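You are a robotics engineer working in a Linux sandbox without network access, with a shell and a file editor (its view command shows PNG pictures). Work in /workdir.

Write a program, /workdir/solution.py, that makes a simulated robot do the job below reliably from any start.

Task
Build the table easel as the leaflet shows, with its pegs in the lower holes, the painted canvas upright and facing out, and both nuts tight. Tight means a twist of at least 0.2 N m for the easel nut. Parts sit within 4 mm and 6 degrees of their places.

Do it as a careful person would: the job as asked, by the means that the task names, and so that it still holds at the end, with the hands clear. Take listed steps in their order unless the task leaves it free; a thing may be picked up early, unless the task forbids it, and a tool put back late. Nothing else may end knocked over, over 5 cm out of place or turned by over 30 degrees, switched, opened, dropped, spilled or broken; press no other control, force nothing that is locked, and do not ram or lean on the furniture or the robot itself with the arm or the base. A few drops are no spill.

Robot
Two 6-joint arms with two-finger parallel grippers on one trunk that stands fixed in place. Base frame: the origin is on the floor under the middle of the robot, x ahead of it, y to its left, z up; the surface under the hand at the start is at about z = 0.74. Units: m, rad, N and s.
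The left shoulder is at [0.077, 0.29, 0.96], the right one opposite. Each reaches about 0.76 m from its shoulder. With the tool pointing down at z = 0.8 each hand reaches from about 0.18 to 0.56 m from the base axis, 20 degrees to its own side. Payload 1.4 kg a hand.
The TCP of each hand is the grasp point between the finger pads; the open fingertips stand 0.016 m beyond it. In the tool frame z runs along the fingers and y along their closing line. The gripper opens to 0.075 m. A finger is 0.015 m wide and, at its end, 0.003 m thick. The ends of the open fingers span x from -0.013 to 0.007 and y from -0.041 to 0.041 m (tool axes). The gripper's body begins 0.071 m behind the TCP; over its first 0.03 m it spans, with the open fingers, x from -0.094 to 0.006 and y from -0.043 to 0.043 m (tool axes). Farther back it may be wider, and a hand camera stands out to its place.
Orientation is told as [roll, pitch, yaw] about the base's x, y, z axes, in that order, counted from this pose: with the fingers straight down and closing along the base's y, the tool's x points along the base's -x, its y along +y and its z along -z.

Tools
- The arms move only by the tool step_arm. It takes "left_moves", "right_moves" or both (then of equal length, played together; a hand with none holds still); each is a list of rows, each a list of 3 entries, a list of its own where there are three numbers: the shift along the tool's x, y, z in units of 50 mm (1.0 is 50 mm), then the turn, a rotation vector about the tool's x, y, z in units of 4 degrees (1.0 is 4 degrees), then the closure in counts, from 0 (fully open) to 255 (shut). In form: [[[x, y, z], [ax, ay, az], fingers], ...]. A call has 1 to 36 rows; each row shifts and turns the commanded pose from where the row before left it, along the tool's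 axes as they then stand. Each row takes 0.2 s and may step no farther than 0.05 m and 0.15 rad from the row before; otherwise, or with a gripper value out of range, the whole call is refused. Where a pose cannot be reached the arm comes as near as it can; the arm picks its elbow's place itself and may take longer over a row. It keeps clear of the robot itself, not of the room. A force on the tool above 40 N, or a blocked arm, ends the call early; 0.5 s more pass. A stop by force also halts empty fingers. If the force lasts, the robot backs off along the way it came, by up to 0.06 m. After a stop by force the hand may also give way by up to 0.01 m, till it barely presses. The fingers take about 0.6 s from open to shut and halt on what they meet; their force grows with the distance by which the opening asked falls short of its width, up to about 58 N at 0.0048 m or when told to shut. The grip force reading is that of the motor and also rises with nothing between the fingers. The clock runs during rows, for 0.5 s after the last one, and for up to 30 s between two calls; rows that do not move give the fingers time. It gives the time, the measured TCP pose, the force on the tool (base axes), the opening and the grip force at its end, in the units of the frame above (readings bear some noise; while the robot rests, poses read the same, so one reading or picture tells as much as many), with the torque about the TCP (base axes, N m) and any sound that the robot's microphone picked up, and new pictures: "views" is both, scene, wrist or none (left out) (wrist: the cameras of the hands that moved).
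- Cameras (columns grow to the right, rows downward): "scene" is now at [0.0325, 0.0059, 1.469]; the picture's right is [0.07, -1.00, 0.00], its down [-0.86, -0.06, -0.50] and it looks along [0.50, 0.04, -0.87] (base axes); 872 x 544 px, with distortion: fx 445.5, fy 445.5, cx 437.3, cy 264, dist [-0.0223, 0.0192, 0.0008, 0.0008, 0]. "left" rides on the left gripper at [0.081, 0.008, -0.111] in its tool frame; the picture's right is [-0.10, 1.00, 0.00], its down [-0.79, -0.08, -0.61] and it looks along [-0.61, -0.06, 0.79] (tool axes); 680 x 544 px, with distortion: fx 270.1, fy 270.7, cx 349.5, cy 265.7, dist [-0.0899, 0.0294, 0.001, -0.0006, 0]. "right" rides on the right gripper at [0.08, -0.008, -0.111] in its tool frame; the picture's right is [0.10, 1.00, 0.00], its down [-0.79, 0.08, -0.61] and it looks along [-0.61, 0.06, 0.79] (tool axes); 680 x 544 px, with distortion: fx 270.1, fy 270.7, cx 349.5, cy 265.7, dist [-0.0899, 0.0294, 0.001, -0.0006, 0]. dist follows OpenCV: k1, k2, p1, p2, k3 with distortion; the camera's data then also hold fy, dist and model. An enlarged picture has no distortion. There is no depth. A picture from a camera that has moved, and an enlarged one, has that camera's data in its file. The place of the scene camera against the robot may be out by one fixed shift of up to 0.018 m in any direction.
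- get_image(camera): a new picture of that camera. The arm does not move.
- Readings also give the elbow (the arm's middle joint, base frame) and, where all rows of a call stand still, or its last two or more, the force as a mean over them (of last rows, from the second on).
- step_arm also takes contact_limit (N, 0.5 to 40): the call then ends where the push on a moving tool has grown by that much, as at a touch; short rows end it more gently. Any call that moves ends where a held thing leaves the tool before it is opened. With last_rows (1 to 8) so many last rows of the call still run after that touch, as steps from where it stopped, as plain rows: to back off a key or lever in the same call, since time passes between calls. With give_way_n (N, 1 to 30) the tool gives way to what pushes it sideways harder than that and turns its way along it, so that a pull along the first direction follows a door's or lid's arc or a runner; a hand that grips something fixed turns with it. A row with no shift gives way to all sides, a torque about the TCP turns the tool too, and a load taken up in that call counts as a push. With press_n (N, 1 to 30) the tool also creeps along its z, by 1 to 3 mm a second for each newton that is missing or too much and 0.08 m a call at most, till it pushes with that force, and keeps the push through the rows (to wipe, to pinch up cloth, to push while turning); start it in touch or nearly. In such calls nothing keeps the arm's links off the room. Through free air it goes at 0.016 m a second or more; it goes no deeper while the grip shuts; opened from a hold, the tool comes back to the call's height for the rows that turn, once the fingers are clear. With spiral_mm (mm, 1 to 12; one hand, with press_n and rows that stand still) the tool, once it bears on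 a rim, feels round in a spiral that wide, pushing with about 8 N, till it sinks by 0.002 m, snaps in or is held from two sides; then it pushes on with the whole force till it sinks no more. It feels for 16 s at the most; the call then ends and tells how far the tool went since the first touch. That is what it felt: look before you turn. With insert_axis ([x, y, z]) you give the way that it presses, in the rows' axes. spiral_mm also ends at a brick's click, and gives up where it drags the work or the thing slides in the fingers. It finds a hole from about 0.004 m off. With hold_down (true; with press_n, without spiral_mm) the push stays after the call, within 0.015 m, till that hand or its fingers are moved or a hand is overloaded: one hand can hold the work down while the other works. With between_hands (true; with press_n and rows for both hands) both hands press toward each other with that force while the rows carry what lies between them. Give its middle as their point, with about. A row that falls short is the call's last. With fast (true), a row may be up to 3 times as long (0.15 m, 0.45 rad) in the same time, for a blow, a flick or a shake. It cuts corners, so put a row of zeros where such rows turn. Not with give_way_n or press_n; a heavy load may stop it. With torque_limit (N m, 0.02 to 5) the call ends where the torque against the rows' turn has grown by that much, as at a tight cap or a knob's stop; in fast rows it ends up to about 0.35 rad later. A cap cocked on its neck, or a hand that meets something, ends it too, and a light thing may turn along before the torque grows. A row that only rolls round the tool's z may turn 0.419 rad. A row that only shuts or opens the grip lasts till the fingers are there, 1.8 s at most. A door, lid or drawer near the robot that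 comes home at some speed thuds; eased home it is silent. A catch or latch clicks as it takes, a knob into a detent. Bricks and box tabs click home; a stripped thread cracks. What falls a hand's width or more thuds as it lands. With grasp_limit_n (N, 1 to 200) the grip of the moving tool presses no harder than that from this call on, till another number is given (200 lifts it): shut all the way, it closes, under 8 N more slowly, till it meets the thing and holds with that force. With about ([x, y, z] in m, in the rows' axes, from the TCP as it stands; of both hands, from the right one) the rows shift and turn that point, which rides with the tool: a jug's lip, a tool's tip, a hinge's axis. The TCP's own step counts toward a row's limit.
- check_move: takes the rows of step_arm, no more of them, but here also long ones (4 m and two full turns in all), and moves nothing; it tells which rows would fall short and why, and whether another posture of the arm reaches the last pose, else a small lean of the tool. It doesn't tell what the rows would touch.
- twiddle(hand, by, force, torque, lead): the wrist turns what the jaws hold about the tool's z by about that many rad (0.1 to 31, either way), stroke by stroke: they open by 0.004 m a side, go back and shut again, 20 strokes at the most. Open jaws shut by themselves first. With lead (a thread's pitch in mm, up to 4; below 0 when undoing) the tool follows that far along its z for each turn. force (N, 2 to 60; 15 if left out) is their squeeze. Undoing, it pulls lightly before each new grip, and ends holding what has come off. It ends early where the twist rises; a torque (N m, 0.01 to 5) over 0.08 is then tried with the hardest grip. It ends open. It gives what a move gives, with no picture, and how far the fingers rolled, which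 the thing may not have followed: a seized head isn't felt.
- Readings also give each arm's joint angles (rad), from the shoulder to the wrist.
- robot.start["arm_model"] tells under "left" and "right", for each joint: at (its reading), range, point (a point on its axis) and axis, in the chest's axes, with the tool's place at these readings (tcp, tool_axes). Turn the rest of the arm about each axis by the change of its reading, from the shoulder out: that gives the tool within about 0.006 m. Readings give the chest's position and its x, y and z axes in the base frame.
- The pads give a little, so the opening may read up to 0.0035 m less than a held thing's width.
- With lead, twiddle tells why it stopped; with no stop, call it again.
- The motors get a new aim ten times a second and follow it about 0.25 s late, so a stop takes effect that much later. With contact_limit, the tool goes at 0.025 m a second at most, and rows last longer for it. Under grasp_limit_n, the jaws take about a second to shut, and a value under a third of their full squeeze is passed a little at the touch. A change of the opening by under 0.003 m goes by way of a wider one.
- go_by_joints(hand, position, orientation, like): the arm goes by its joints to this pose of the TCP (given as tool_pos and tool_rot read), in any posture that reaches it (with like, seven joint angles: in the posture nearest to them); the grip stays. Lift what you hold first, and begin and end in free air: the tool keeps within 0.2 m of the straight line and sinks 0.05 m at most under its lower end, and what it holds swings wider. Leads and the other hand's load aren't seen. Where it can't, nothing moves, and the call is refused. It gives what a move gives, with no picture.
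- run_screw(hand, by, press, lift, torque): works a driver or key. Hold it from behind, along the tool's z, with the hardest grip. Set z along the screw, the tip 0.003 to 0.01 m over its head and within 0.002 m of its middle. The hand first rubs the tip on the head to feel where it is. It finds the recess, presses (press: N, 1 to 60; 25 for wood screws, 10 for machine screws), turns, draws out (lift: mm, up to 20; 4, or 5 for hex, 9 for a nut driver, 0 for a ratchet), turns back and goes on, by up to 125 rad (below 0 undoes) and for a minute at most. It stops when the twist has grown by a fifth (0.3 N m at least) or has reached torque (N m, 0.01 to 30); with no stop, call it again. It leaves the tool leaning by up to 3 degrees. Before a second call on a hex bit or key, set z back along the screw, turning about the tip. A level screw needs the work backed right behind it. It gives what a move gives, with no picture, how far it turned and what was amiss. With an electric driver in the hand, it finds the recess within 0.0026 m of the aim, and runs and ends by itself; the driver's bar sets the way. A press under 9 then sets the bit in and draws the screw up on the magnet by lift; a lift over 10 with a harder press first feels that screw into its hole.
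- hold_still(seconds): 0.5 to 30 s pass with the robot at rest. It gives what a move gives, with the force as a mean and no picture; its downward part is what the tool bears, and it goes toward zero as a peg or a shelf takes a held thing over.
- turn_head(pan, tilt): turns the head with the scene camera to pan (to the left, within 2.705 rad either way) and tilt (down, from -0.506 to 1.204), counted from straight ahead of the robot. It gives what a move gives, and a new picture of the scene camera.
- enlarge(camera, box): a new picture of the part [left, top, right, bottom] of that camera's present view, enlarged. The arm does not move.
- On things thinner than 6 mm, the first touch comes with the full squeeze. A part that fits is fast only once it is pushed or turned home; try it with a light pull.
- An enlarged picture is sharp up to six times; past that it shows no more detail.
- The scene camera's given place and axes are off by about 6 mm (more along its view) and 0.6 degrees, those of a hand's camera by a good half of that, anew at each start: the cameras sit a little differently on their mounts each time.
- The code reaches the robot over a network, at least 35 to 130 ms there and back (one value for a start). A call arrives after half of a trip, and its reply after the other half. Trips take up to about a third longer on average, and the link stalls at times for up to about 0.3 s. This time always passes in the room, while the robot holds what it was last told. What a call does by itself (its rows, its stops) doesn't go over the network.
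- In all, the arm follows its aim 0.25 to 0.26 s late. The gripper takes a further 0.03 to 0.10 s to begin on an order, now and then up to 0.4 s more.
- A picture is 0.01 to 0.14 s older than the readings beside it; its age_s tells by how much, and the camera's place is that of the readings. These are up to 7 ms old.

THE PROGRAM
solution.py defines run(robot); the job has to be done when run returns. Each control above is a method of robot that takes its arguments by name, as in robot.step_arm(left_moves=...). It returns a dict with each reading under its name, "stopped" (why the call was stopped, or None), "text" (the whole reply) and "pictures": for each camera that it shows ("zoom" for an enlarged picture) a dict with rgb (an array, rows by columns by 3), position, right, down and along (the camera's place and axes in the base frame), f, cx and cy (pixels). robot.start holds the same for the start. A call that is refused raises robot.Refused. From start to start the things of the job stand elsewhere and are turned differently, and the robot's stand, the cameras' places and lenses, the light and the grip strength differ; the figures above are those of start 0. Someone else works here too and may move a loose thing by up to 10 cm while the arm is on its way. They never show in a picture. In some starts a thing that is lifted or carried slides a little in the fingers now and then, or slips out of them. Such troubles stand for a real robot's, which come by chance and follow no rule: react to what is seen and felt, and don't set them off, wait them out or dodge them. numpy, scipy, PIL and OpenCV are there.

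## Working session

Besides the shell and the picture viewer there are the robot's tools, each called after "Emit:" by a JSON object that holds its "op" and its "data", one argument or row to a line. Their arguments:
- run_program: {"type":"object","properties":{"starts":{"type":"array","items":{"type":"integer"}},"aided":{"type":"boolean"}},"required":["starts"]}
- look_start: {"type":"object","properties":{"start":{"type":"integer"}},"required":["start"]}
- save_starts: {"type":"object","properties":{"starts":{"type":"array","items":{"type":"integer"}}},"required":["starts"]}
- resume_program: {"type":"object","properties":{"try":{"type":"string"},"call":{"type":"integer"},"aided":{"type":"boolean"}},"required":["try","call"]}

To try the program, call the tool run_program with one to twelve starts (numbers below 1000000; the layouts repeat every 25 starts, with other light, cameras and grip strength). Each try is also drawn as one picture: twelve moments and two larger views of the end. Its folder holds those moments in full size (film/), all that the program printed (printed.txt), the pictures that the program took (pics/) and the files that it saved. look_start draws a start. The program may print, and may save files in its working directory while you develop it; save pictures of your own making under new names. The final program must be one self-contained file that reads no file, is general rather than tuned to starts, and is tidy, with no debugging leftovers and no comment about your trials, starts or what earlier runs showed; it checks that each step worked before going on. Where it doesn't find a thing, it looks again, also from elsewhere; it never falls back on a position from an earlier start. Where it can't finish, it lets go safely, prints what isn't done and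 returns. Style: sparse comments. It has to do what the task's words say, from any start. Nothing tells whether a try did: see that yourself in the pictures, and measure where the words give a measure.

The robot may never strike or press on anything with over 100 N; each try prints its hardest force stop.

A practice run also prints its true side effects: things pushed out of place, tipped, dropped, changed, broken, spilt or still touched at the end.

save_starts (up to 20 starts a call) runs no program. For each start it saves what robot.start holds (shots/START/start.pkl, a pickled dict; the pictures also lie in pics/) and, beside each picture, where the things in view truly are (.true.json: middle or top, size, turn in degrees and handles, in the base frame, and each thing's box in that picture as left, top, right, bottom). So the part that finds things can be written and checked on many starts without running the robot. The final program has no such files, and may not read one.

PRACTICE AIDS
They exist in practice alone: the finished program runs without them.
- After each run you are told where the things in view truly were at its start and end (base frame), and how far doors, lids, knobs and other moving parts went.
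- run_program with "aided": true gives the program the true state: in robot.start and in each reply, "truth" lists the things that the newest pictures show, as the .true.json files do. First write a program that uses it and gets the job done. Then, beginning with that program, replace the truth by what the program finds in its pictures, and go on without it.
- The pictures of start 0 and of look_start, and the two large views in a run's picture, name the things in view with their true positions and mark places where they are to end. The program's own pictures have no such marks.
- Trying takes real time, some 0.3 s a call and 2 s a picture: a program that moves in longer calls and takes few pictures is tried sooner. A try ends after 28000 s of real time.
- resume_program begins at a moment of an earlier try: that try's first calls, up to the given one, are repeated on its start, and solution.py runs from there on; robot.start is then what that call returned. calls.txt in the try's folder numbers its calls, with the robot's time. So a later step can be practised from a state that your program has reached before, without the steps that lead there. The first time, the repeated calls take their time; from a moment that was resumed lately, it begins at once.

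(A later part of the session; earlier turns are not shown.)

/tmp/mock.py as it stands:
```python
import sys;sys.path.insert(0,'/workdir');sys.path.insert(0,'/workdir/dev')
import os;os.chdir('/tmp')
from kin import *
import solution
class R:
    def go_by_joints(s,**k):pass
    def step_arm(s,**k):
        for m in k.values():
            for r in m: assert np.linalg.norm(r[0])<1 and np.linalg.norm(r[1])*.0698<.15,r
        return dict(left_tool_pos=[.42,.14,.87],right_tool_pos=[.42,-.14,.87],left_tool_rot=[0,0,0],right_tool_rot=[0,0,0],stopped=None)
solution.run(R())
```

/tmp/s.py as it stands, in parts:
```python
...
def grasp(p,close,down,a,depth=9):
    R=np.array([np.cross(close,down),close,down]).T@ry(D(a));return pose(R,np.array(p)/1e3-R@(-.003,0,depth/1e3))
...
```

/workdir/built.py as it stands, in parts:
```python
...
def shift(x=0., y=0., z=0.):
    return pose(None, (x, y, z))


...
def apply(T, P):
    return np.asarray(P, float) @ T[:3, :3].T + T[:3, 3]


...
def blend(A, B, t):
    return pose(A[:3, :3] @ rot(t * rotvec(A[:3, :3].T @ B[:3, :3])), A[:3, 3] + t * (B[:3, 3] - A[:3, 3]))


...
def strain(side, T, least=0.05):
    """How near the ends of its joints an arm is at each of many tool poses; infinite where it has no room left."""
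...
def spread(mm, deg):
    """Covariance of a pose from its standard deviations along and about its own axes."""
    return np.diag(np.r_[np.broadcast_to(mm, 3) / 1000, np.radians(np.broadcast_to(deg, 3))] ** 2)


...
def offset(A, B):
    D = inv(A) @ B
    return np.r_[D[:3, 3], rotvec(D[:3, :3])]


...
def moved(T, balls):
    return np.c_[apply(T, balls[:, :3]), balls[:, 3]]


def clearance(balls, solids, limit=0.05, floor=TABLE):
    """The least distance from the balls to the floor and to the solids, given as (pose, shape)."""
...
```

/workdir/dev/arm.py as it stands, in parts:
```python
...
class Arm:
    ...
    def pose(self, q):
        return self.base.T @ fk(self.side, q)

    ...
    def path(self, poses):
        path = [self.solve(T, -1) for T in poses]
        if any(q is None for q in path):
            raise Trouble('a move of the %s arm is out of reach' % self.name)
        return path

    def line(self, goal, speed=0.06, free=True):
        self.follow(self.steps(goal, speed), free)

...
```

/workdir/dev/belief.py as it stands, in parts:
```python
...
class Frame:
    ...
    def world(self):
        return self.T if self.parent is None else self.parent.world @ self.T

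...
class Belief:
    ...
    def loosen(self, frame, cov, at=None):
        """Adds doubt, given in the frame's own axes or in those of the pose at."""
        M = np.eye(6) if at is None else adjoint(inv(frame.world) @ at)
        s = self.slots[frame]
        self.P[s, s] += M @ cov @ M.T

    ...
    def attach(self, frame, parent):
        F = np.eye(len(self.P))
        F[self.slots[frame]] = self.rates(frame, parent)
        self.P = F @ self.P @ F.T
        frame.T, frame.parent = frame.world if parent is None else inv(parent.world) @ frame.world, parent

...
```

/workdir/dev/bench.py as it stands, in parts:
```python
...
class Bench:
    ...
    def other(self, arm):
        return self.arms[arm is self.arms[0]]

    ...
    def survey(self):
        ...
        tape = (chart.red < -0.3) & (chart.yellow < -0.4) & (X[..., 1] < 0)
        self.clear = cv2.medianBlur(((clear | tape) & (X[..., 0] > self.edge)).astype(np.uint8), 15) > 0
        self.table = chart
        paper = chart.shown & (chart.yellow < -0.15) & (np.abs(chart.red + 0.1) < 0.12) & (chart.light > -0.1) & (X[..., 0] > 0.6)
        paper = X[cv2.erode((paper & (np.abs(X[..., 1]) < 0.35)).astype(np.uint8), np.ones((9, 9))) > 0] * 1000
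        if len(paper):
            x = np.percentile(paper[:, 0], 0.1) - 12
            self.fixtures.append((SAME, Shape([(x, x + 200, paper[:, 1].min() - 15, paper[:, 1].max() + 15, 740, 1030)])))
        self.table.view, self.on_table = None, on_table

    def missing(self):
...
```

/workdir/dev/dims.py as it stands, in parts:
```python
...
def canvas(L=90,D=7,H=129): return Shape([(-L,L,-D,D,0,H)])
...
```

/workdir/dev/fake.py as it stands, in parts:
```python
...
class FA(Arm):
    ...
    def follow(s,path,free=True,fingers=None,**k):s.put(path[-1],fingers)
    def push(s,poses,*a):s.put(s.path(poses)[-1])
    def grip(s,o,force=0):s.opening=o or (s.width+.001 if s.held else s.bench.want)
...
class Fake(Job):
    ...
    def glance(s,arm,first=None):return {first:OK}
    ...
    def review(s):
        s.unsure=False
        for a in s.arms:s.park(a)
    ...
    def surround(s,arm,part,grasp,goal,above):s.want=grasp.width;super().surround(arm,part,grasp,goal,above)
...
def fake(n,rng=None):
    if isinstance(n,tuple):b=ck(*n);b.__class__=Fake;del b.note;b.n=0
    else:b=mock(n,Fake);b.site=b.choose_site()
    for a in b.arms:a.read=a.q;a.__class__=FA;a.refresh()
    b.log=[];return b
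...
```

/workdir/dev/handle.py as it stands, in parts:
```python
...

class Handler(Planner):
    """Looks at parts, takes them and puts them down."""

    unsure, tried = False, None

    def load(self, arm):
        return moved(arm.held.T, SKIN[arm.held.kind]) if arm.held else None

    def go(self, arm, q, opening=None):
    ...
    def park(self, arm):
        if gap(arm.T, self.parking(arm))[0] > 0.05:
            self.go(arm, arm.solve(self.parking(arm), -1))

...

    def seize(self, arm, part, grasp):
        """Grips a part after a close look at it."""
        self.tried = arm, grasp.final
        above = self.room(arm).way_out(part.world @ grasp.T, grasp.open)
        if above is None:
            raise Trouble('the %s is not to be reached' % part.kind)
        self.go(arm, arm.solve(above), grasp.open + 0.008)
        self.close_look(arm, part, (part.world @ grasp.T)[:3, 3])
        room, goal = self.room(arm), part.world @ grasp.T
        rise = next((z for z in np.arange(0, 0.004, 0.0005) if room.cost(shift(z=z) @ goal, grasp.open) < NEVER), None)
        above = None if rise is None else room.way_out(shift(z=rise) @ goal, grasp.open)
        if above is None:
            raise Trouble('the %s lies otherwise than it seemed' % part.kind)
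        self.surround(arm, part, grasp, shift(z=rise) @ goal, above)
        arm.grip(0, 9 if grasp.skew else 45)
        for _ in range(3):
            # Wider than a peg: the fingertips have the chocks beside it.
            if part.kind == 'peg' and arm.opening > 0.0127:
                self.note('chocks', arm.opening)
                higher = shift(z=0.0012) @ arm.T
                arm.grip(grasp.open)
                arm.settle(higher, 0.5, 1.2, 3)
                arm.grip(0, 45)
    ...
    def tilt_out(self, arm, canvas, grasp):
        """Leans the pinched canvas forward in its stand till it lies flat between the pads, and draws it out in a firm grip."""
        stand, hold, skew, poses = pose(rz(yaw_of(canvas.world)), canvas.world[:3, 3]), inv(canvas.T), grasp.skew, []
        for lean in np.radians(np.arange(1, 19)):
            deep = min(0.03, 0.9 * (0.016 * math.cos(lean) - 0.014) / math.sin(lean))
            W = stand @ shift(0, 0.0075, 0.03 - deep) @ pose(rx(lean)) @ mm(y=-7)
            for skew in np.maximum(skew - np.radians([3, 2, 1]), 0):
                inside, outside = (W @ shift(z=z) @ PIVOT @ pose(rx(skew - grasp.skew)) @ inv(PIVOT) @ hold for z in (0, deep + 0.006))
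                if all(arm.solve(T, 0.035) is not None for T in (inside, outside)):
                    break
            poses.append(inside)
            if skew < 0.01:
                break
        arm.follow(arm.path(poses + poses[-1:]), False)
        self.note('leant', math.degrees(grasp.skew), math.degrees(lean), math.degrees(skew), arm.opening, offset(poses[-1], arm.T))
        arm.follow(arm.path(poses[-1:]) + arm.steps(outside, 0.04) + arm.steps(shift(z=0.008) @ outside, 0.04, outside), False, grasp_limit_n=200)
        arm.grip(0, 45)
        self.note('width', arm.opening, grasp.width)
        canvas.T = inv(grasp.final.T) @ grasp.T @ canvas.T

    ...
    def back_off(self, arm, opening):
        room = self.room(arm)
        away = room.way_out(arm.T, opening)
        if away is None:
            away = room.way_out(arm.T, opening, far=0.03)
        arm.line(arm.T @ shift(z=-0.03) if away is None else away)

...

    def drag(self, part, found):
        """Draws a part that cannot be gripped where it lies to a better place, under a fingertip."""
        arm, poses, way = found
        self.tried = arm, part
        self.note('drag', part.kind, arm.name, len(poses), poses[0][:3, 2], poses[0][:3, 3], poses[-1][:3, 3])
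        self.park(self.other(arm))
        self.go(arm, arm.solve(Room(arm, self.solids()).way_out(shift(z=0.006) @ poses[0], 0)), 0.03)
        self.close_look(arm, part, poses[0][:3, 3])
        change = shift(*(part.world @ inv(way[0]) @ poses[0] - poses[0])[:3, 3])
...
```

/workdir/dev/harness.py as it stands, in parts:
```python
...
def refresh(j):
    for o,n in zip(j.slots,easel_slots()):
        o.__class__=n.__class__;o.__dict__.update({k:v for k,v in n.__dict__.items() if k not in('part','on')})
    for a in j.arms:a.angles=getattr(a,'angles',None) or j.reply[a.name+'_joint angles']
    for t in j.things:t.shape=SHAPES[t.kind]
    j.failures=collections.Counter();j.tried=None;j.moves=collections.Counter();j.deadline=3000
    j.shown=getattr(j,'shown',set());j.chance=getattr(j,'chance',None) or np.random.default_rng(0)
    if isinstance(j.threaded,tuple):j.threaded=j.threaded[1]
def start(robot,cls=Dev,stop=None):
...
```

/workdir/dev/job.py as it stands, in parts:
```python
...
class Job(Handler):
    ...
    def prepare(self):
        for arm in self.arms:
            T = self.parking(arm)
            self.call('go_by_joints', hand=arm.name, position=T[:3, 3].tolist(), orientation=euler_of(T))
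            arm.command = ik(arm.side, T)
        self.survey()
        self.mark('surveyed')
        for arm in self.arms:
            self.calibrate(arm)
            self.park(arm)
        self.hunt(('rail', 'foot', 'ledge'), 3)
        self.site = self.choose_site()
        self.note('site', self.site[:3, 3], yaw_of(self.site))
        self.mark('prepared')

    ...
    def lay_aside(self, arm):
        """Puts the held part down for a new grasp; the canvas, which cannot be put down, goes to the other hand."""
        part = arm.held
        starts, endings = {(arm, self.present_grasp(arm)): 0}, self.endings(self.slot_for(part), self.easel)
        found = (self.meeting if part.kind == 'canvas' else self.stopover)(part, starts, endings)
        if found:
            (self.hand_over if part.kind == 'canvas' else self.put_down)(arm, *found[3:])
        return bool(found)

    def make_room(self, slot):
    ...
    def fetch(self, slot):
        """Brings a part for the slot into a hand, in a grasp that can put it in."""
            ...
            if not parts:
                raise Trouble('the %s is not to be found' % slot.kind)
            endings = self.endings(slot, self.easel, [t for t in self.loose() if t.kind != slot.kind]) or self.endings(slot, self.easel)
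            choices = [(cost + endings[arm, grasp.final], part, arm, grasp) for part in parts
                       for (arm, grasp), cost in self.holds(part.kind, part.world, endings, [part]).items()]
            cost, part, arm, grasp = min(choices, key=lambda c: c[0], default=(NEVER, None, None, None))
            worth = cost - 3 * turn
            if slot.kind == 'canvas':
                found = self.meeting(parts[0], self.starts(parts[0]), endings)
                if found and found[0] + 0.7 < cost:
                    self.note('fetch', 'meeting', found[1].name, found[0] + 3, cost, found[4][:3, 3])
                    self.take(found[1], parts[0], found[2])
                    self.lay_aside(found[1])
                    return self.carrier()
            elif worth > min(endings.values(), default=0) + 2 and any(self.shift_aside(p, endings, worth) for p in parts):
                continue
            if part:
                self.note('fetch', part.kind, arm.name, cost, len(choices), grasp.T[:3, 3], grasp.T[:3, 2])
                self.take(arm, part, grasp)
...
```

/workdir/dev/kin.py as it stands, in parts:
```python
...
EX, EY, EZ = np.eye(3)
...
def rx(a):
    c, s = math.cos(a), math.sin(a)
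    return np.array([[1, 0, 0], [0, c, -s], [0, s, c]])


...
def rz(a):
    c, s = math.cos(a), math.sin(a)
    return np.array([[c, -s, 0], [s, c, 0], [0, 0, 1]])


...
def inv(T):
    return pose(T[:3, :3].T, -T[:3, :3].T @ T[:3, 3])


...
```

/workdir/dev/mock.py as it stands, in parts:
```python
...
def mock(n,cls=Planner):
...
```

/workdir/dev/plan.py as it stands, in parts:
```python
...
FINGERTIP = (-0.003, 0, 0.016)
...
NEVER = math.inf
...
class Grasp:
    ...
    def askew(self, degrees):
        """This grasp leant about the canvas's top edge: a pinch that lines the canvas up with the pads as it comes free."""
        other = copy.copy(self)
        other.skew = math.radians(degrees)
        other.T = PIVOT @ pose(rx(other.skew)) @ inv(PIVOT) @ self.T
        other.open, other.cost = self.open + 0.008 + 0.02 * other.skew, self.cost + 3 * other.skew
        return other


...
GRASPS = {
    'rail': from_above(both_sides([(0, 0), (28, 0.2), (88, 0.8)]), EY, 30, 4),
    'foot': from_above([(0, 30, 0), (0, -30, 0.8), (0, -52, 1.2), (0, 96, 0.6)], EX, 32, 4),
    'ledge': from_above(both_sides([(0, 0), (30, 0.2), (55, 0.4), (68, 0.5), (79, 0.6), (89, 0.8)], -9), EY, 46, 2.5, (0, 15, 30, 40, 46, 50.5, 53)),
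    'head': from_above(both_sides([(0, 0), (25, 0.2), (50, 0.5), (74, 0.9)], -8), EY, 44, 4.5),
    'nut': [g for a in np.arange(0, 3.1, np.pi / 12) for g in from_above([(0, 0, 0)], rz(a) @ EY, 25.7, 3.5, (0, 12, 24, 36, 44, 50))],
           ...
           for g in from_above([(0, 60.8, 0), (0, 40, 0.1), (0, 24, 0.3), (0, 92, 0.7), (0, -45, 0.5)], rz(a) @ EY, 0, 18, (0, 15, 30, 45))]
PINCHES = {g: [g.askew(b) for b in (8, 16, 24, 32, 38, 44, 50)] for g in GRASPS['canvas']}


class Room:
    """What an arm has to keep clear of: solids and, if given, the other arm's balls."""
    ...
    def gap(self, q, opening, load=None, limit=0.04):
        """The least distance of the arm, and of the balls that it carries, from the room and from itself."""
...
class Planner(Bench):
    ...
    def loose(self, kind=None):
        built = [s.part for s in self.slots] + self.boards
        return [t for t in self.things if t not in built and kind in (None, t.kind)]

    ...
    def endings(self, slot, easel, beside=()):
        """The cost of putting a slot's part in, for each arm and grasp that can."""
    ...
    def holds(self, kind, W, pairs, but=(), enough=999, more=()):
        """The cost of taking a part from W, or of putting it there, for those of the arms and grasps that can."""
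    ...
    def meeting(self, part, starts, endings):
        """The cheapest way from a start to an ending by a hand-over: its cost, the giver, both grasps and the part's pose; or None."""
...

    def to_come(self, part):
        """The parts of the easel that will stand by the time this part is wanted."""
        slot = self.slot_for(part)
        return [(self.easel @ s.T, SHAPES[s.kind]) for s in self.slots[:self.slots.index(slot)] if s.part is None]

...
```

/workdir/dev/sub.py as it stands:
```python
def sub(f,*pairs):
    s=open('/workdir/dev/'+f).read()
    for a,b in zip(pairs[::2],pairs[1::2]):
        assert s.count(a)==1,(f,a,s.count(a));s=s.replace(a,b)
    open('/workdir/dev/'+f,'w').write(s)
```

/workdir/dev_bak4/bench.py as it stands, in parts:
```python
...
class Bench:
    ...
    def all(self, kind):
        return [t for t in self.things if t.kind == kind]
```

```bash
cd /workdir/dev; export OMP_NUM_THREADS=1 OPENBLAS_NUM_THREADS=1; cat > /tmp/far.py <<'E'
import sys;sys.path.insert(0,'/workdir/dev')
from mock import *
for n in range(25):
    b=mock(n);c=b.loose('canvas')[0];W=c.world;out=[]
    G=[p for g in GRASPS['canvas'] for p in [g]+[g.askew(x) for x in range(4,52,4)]]
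    TT=np.array([g.T for g in G]);sk=np.array([math.degrees(g.skew) for g in G])
    def least(W):
        r=[]
        for a in b.arms:
            ok=(strain(a.side,W@TT,0.025)<NEVER)&(strain(a.side,shift(z=.026)@W@TT,0.025)<NEVER)&((W@TT)[:,2,2]<-.2)
            r.append(sk[ok].min() if ok.any() else 99)
        return int(round(min(r)))
    B=b.boards[1].world
    near=[(t.kind,np.round(apply(inv(B),t.middle)[:2]*1e3)) for t in b.loose() if t.kind in('nut','head') and abs(apply(inv(B),t.middle)[0])<.16 and -.32<apply(inv(B),t.middle)[1]<-.1]
    print(n,np.round(W[:2,3],3),'skew',[least(W@shift(0,-d)) for d in(0,.04,.08,.12)],'yaw-25',[least(B@shift(0,-d)@pose(rz(math.radians(-22)))@inv(B)@W) for d in (0,.035)],near)
E
python /tmp/far.py
```

```text
0 [ 0.609 -0.213] skew [8, 0, 0, 0] yaw-25 [0, 0] [('nut', array([ -24., -187.]))]
1 [ 0.575 -0.243] skew [0, 0, 0, 0] yaw-25 [0, 0] []
2 [ 0.589 -0.253] skew [8, 0, 0, 0] yaw-25 [0, 0] []
3 [ 0.598 -0.195] skew [4, 0, 0, 0] yaw-25 [0, 0] []
4 [ 0.546 -0.261] skew [0, 0, 0, 0] yaw-25 [0, 0] []
5 [ 0.548 -0.245] skew [0, 0, 0, 0] yaw-25 [0, 0] [('nut', array([ 149., -156.]))]
6 [ 0.648 -0.345] skew [20, 12, 0, 0] yaw-25 [12, 0] []
7 [ 0.614 -0.29 ] skew [12, 0, 0, 0] yaw-25 [0, 0] []
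8 [ 0.598 -0.295] skew [8, 0, 0, 0] yaw-25 [0, 0] [('nut', array([   2., -169.]))]
9 [ 0.648 -0.345] skew [20, 12, 0, 0] yaw-25 [12, 0] []
10 [ 0.698 -0.245] skew [32, 24, 12, 0] yaw-25 [12, 0] []
11 [ 0.698 -0.195] skew [32, 24, 8, 0] yaw-25 [8, 0] []
12 [ 0.618 -0.163] skew [4, 0, 0, 0] yaw-25 [0, 0] []
13 [ 0.605 -0.156] skew [0, 0, 0, 0] yaw-25 [0, 0] []
14 [ 0.582 -0.202] skew [0, 0, 0, 0] yaw-25 [0, 0] []
15 [ 0.608 -0.209] skew [4, 0, 0, 0] yaw-25 [0, 0] [('nut', array([ 135., -187.]))]
16 [ 0.605 -0.378] skew [12, 0, 0, 0] yaw-25 [0, 0] []
17 [ 0.719 -0.138] skew [40, 28, 16, 0] yaw-25 [12, 0] [('nut', array([   6., -199.]))]
18 [ 0.548 -0.345] skew [0, 0, 0, 0] yaw-25 [0, 0] []
19 [ 0.548 -0.295] skew [0, 0, 0, 0] yaw-25 [0, 0] []
20 [ 0.548 -0.295] skew [0, 0, 0, 0] yaw-25 [0, 0] []
21 [ 0.603 -0.29 ] skew [12, 0, 0, 0] yaw-25 [0, 0] []
22 [ 0.599 -0.324] skew [8, 0, 0, 0] yaw-25 [0, 0] []
23 [ 0.598 -0.195] skew [4, 0, 0, 0] yaw-25 [0, 0] []
24 [ 0.598 -0.295] skew [8, 0, 0, 0] yaw-25 [0, 0] [('nut', array([-154., -169.]))]
```

View /workdir/runs/039_start17/film.png

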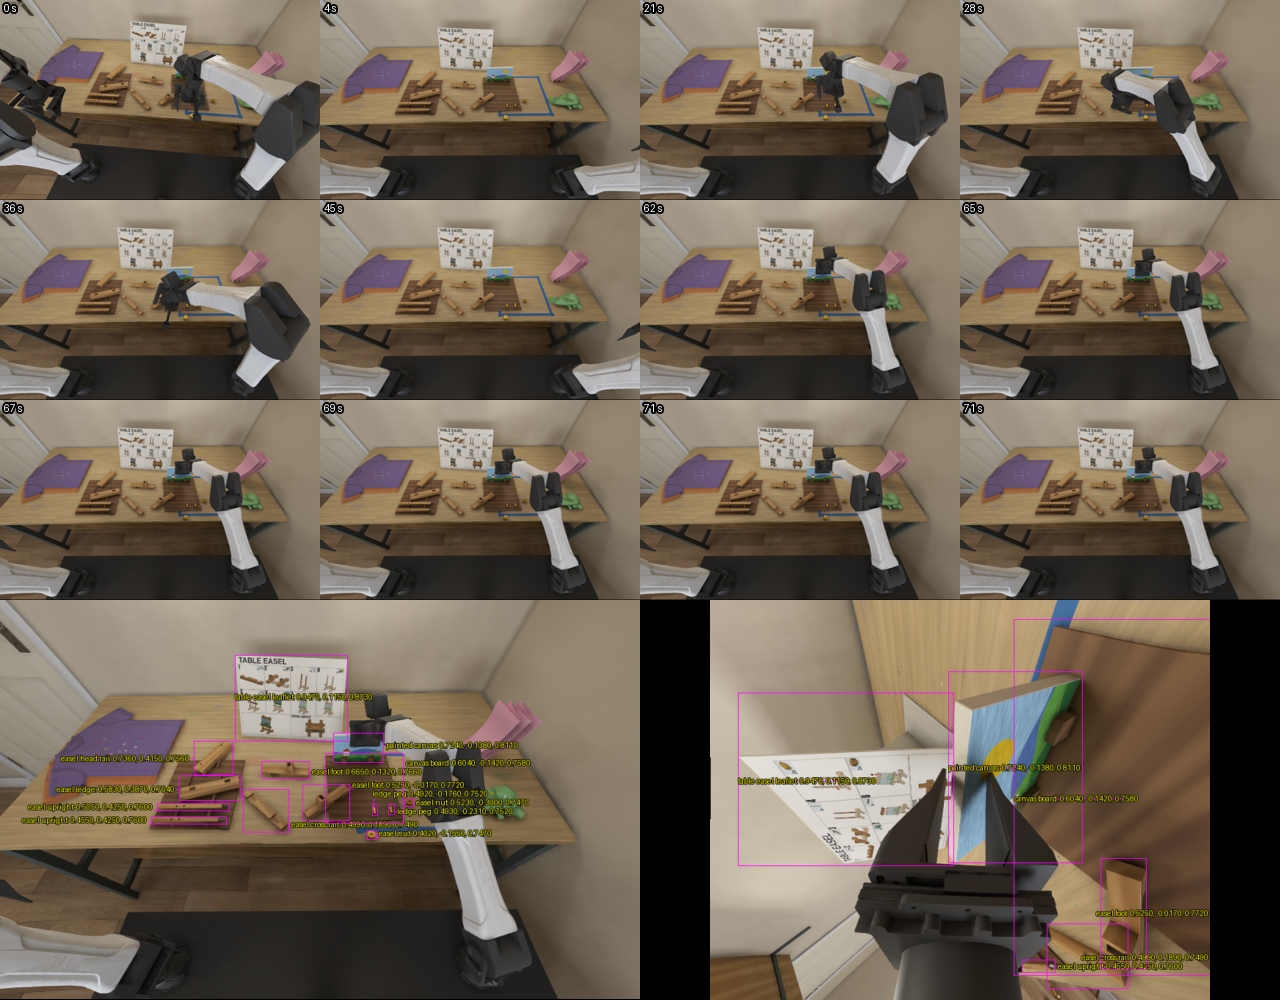

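```bash
cd /workdir/dev; export OMP_NUM_THREADS=1 OPENBLAS_NUM_THREADS=1; cat > /tmp/e2.py <<'E'
import sys;sys.path.insert(0,'/workdir/dev')
from sub import sub
sub('plan.py','''PINCHES = {g: [g.askew(b) for b in (8, 16, 24, 32, 38, 44, 50)] for g in GRASPS['canvas']}
''','''PINCHES = {g: [g.askew(b) for b in (7, 12, 17)] for g in GRASPS['canvas']}
HOOKS = [g.askew(b) for g in GRASPS['canvas'] for b in range(8, 51, 7)]
''','''self.cost + 3 * other.skew
''','''self.cost + (other.skew / 0.15) ** 2
''',
'''    def to_come(self, part):''','''    def ease(self, canvas, W, endings):
        """The cost of getting the canvas from W into a grasp that can put it in, with a hand-over if need be."""
        starts = self.starts(canvas, W)
        return min((cost + min(endings.get((arm, grasp.final), NEVER), 5) for (arm, grasp), cost in starts.items()), default=99)

    def draw_way(self, canvas, endings):
        """An arm, a hook on the canvas and the poses along which they draw its board a little nearer, if that is worth it; or None."""
        board, best = self.boards[1], (self.ease(canvas, canvas.world, endings) - 1, None)
        hooks = self.holds('canvas', canvas.world, list(itertools.product(self.arms, HOOKS)), [canvas]) if best[0] > 1 else {}
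        places = {key: apply(inv(board.world) @ canvas.world @ key[1].T, FINGERTIP)[0] for key in hooks}
        built, skin = [s.part.solid for s in self.slots if s.part], SKIN[board.kind] + (0, 0, 0.006, 0)
        beside = [t.solid for t in self.loose() if t not in self.riders(board)]
        for x, far in itertools.product((-0.08, -0.03, 0, 0.03, 0.08), (0.033, 0.018)):
            arm, hook = min((k for k in hooks if abs(places[k] - x) < 0.02), key=hooks.get, default=(None, None))
            # Drawn off its middle, a board turns about as much as this.
            way = [board.world @ shift(y=-d) @ pose(rz(-x * d / 0.011)) for d in np.linspace(0, far, 8)]
            W = way[-1] @ inv(board.world) @ canvas.world
            if hook and np.less(gap(self.board_home, way[-1]), (0.038, 0.35)).all() and clearance(moved(way[-1], skin), built) > 0.004:
                if Room(arm, built).cost(W @ mm(y=-15) @ hook.T, hook.open) < NEVER:
                    cost = self.ease(canvas, W, endings) + 10 * far + 2 * (clearance(moved(way[-1], skin), beside) < 0.001)
                    best = min(best, (cost, (arm, hook, way)), key=lambda b: b[0])
        return best[1]

    def riders(self, board):
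        return [t for t in self.loose() if (np.abs(apply(inv(board.world), t.middle)) < board.shape.high)[:2].all()]

    def to_come(self, part):''')
sub('bench.py','''        self.table.view, self.on_table = None, on_table
''','''        self.table.view, self.on_table, self.board_home = None, on_table, self.boards[1].world.copy()
''')
sub('handle.py','''arm.grip(0, 9 if grasp.skew else 45)''','''arm.grip(0, 8 if grasp.skew else 45)''',
'''        for lean in np.radians(np.arange(1, 19)):
            deep = min(0.03, 0.9 * (0.016 * math.cos(lean) - 0.014) / math.sin(lean))
            W = stand @ shift(0, 0.0075, 0.03 - deep) @ pose(rx(lean)) @ mm(y=-7)
            for skew in np.maximum(skew - np.radians([3, 2, 1]), 0):
''','''        for deep, lean in zip(LEANS[:, 0] / 1000, np.radians(LEANS[:, 1])):
            W = stand @ shift(0, 0.0075, 0.03 - deep) @ pose(rx(lean)) @ mm(y=-7)
            for skew in np.maximum(skew - np.radians([1.5, 1, 0.5, 0]), 0):
''','''            if skew < 0.01:
                break
        arm.follow(arm.path(poses + poses[-1:]), False)
''','''            if skew < 0.01 and deep < 0.016:
                break
        arm.push(poses + poses[-1:] * 2, 3 * grasp.skew * stand[:3, 1] + 0.5 * EZ, apply(inv(arm.T), stand[:3, 3]))
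''','''class Handler(Planner):''','''# How deep (mm) the canvas is in its stand, and how far (degrees) it leans: half as far as would jam it.
LEANS = np.array([(deep, 0) for deep in range(28, 17, -2)] + [(min(17, 56 / a - a / 15), a) for a in np.arange(0.7, 11, 0.7)])


class Handler(Planner):''',
'''    def drag(self, part, found):''','''    def draw_near(self, canvas, arm, hook, way):
        """Draws the canvas's board nearer, with one finger behind the canvas."""
        board, before = self.boards[1], self.boards[1].world
        self.tried = arm, hook.final
        self.park(self.other(arm))
        self.surround(arm, canvas, hook, *self.approach(arm, canvas, hook))
        poses = [board.world @ inv(before) @ B @ inv(board.world) @ canvas.world @ mm(y=-13) @ hook.T for B in way]
        pull = -2 * board.world[:3, 1]
        arm.push([blend(arm.T, poses[0], t) for t in (0.3, 0.6)] + poses + poses[-1:] * 2, pull, FINGERTIP)
        self.note('drawn', arm.name, math.degrees(hook.skew), offset(way[0], way[-1]), offset(poses[-1], arm.T))
        riders, short = self.riders(board), (arm.T - poses[-1])[:3, 3] * (1, 1, 0)
        for rider in riders:
            self.belief.attach(rider, board)
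        board.T = shift(*short) @ board.world @ inv(before) @ way[-1]
        self.belief.loosen(board, spread((6, 4, 0), (0, 0, 3)), canvas.world)
        self.belief.loosen(canvas, spread((5, 1, 0), (1, 0, 0.5)))
        arm.line(shift(*-0.005 * pull) @ arm.T, free=False)
        self.back_off(arm, hook.open)
        self.glance(arm, canvas)
        for rider in riders:
            self.belief.attach(rider, None)
        self.note('board', offset(self.board_home, board.world))
        self.review()

    def drag(self, part, found):''',
'''    def seize(self, arm, part, grasp):
        """Grips a part after a close look at it."""
        self.tried = arm, grasp.final
''','''    def approach(self, arm, part, grasp):
        """Goes near a part for a close look; gives the tool pose for the grasp, and the one to come from."""
        self.tried = arm, grasp.final
''','''        self.surround(arm, part, grasp, shift(z=rise) @ goal, above)
''','''        return shift(z=rise) @ goal, above

    def seize(self, arm, part, grasp):
        goal, above = self.approach(arm, part, grasp)
        self.surround(arm, part, grasp, goal, above)
''','''        self.tried = arm, hook.final
        self.park''','''        self.park''')
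sub('job.py','''                found = self.meeting(parts[0], self.starts(parts[0]), endings)
                if found and found[0] + 0.7 < cost:
''','''                if turn < 2 and (way := self.draw_way(parts[0], endings)):
                    self.draw_near(parts[0], *way)
                    continue
                found = self.meeting(parts[0], self.starts(parts[0]), endings)
                if found and found[0] + 0.7 < cost:
''')
sub('mock.py','''    return b
def draw''','''    b.board_home=b.boards[1].world.copy()
    return b
def draw''')
sub('harness.py','''    if isinstance(j.threaded''','''    j.board_home=getattr(j,'board_home',j.boards[1].world.copy())
    if isinstance(j.threaded''')
E
python /tmp/e2.py; cat > /tmp/cv.py <<'E'
import sys;sys.path.insert(0,'/workdir/dev')
from fake import *
class F(Fake):
    def note(s,*w):
        if w[0] in('fetch','drawn','leant'):s.log.append(' '.join(map(fmt,w[:4])))
for n in eval(sys.argv[1]):
    t0=time.time();b=fake(n);b.__class__=F
    for s in b.slots[:8]:
        s.part=b.loose(s.kind)[0];s.part.T=b.site@s.T
    try:a=b.fetch(b.slots[8]);r=a.name
    except Trouble as e:r=str(e)
    print(n,r,'%.0fs'%(time.time()-t0),' | '.join(b.log),flush=True)
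E
(python /tmp/cv.py "[17,10,6,13,15,21,7,0]" > /tmp/a.txt 2>&1 &); python /tmp/cv.py "[11,9,23,14,16,19,12,8]" 2>&1; sleep 2; cat /tmp/a.txt
```

```text
11 left 5s drawn right 36 [0.0 -33.0 0.0|0.0 0.0 -13.8] | fetch meeting right 8.851 | leant 12 6.3 0.5
9 right 9s drawn right 22 [0.0 -33.0 0.0|0.0 0.0 13.8] | fetch canvas right 2.618 | leant 12 6.3 0.5
23 left 21s drawn right 15 [0.0 -18.0 0.0|0.0 0.0 7.5] | fetch canvas left 2.247
14 left 24s drawn right 8 [0.0 -18.0 0.0|0.0 0.0 7.5] | fetch canvas left 2.249
16 right 14s drawn right 15 [0.0 -33.0 0.0|0.0 0.0 13.8] | fetch canvas right 0.813
19 right 3s fetch canvas right 1.444 | leant 7 3.5 0
12 left 12s drawn right 15 [0.0 -33.0 0.0|0.0 0.0 5.2] | fetch canvas left 2.641 | leant 7 3.5 0
8 right 15s drawn right 15 [-0.0 -33.0 0.0|0.0 0.0 5.2] | fetch canvas right 1.458 | leant 7 3.5 0
17 left 4s drawn right 43 [0.0 -33.0 0.0|0.0 0.0 -13.8] | fetch meeting right 10.97 | leant 17 9.8 1.988e-16
10 left 5s drawn right 36 [0.0 -33.0 0.0|0.0 0.0 -13.8] | fetch meeting right 10.6 | leant 17 9.8 0.5
6 right 9s drawn right 22 [0.0 -33.0 0.0|0.0 0.0 13.8] | fetch canvas right 2.632 | leant 12 6.3 0.5
13 left 20s drawn right 15 [0.0 -18.0 0.0|0.0 0.0 7.5] | fetch canvas left 2.237
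15 left 17s drawn right 15 [0.0 -33.0 0.0|0.0 0.0 5.2] | fetch canvas left 2.922 | leant 7 3.5 0
21 right 13s fetch canvas right 2.634 | leant 12 7 0
7 right 14s drawn right 15 [0.0 -33.0 0.0|0.0 0.0 13.8] | fetch canvas right 1.469 | leant 7 3.5 0
0 left 20s drawn right 15 [0.0 -18.0 0.0|0.0 0.0 7.5] | fetch canvas left 2.935 | leant 7 3.5 0
```

```bash
cd /workdir; cat solution.py; ls dev; wc -l dev/*.py; cat dev/exp.py | head -60
```

```text
import sys;sys.path.insert(0,'/workdir/dev')
from exp import *
class T(Base):
    def experiment(s,arm,part,grasp):
        F=5
        T0=arm.T;s.tell('start',arm)
        arm.grip(0,F);s.tell('pinch',arm)
        arm.fingers=closure(arm.opening-0.0035)
        foot=apply(inv(T0),s.W0[:3,3]);f=0.22*F*s.W0[:3,1]+EZ
        z0=0
        for z in (0,8,16,22,26,30,34):
            arm.push([shift(z=h/1000)@T0 for h in np.linspace(z0,z,4)],f,foot);z0=z;s.tell('z%d'%z,arm)
        arm.grip(0,200);s.tell('firm',arm)
        arm.line(shift(-0.01,0,0.02)@arm.T);s.tell('up',arm)
def run(robot): start(robot,T)
__pycache__
arm.py
belief.py
bench.py
body.py
build.py
ck.py
dg.sh
dims.py
dims2.py
exp.py
explore.py
fake.py
find.py
geom.py
handle.py
harness.py
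job.py
kin.py
mock.py
parts.py
plan.py
resume.txt
sh.py
sub.py
truth.py
util.py
vision.py
vision_old.py
   257 dev/arm.py
   126 dev/belief.py
   175 dev/bench.py
    85 dev/body.py
    43 dev/build.py
    13 dev/ck.py
    50 dev/dims.py
    21 dev/dims2.py
    29 dev/exp.py
    33 dev/explore.py
    51 dev/fake.py
   135 dev/find.py
   159 dev/geom.py
   398 dev/handle.py
    63 dev/harness.py
   658 dev/job.py
   160 dev/kin.py
    43 dev/mock.py
    23 dev/parts.py
   540 dev/plan.py
     6 dev/sh.py
     5 dev/sub.py
    15 dev/truth.py
    38 dev/util.py
   266 dev/vision.py
   289 dev/vision_old.py
  3681 total
from harness import *
class Base(Dev):
    def tell(s,tag,arm):
        r=s.call('get_image',camera='scene');tr=r.get('truth') or []
        tr=tr if isinstance(tr,list) else tr.get('things',tr)
        o=[]
        for t in tr:
            if 'canvas' in str(t.get('name',t.get('what',''))):o.append({k:v for k,v in t.items() if k in('middle','turn','turn_deg','tilt','tilt_deg','tilted')})
        print(tag,'w %.1f'%(arm.opening*1e3),'hand',np.round((inv(s.W0)@arm.T)[:3,3]*1e3-s.H0,1),'skew %.1f'%math.degrees(math.asin((inv(s.W0)@arm.T)[1,2])),o or str(tr)[:300])
    def surround(s,arm,part,grasp,goal,above):
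        super().surround(arm,part,grasp,goal,above)
        s.x=arm,part,grasp;s.mark('around');print('around at',s.n);s.go_on()
    def go_on(s):
        arm,part,grasp=s.x
        s.W0=pose(rz(yaw_of(part.world)),part.world[:3,3]);s.H0=(inv(s.W0)@arm.T)[:3,3]*1e3
        try:s.experiment(arm,part,grasp)
        except Trouble as t:print('TROUBLE',t);s.tell('after',arm)
        raise KeyboardInterrupt
    def build(s):
        if hasattr(s,'x'):s.go_on()
        for arm in s.arms:
            P = s.parking(arm)
            s.call('go_by_joints', hand=arm.name, position=P[:3, 3].tolist(), orientation=euler_of(P))
            arm.command = ik(arm.side, P)
        s.survey()
        for arm in s.arms[::-1][:1]:
            s.calibrate(arm); s.park(arm)
        s.site = s.choose_site()
        s.fetch(s.slots[8])
```

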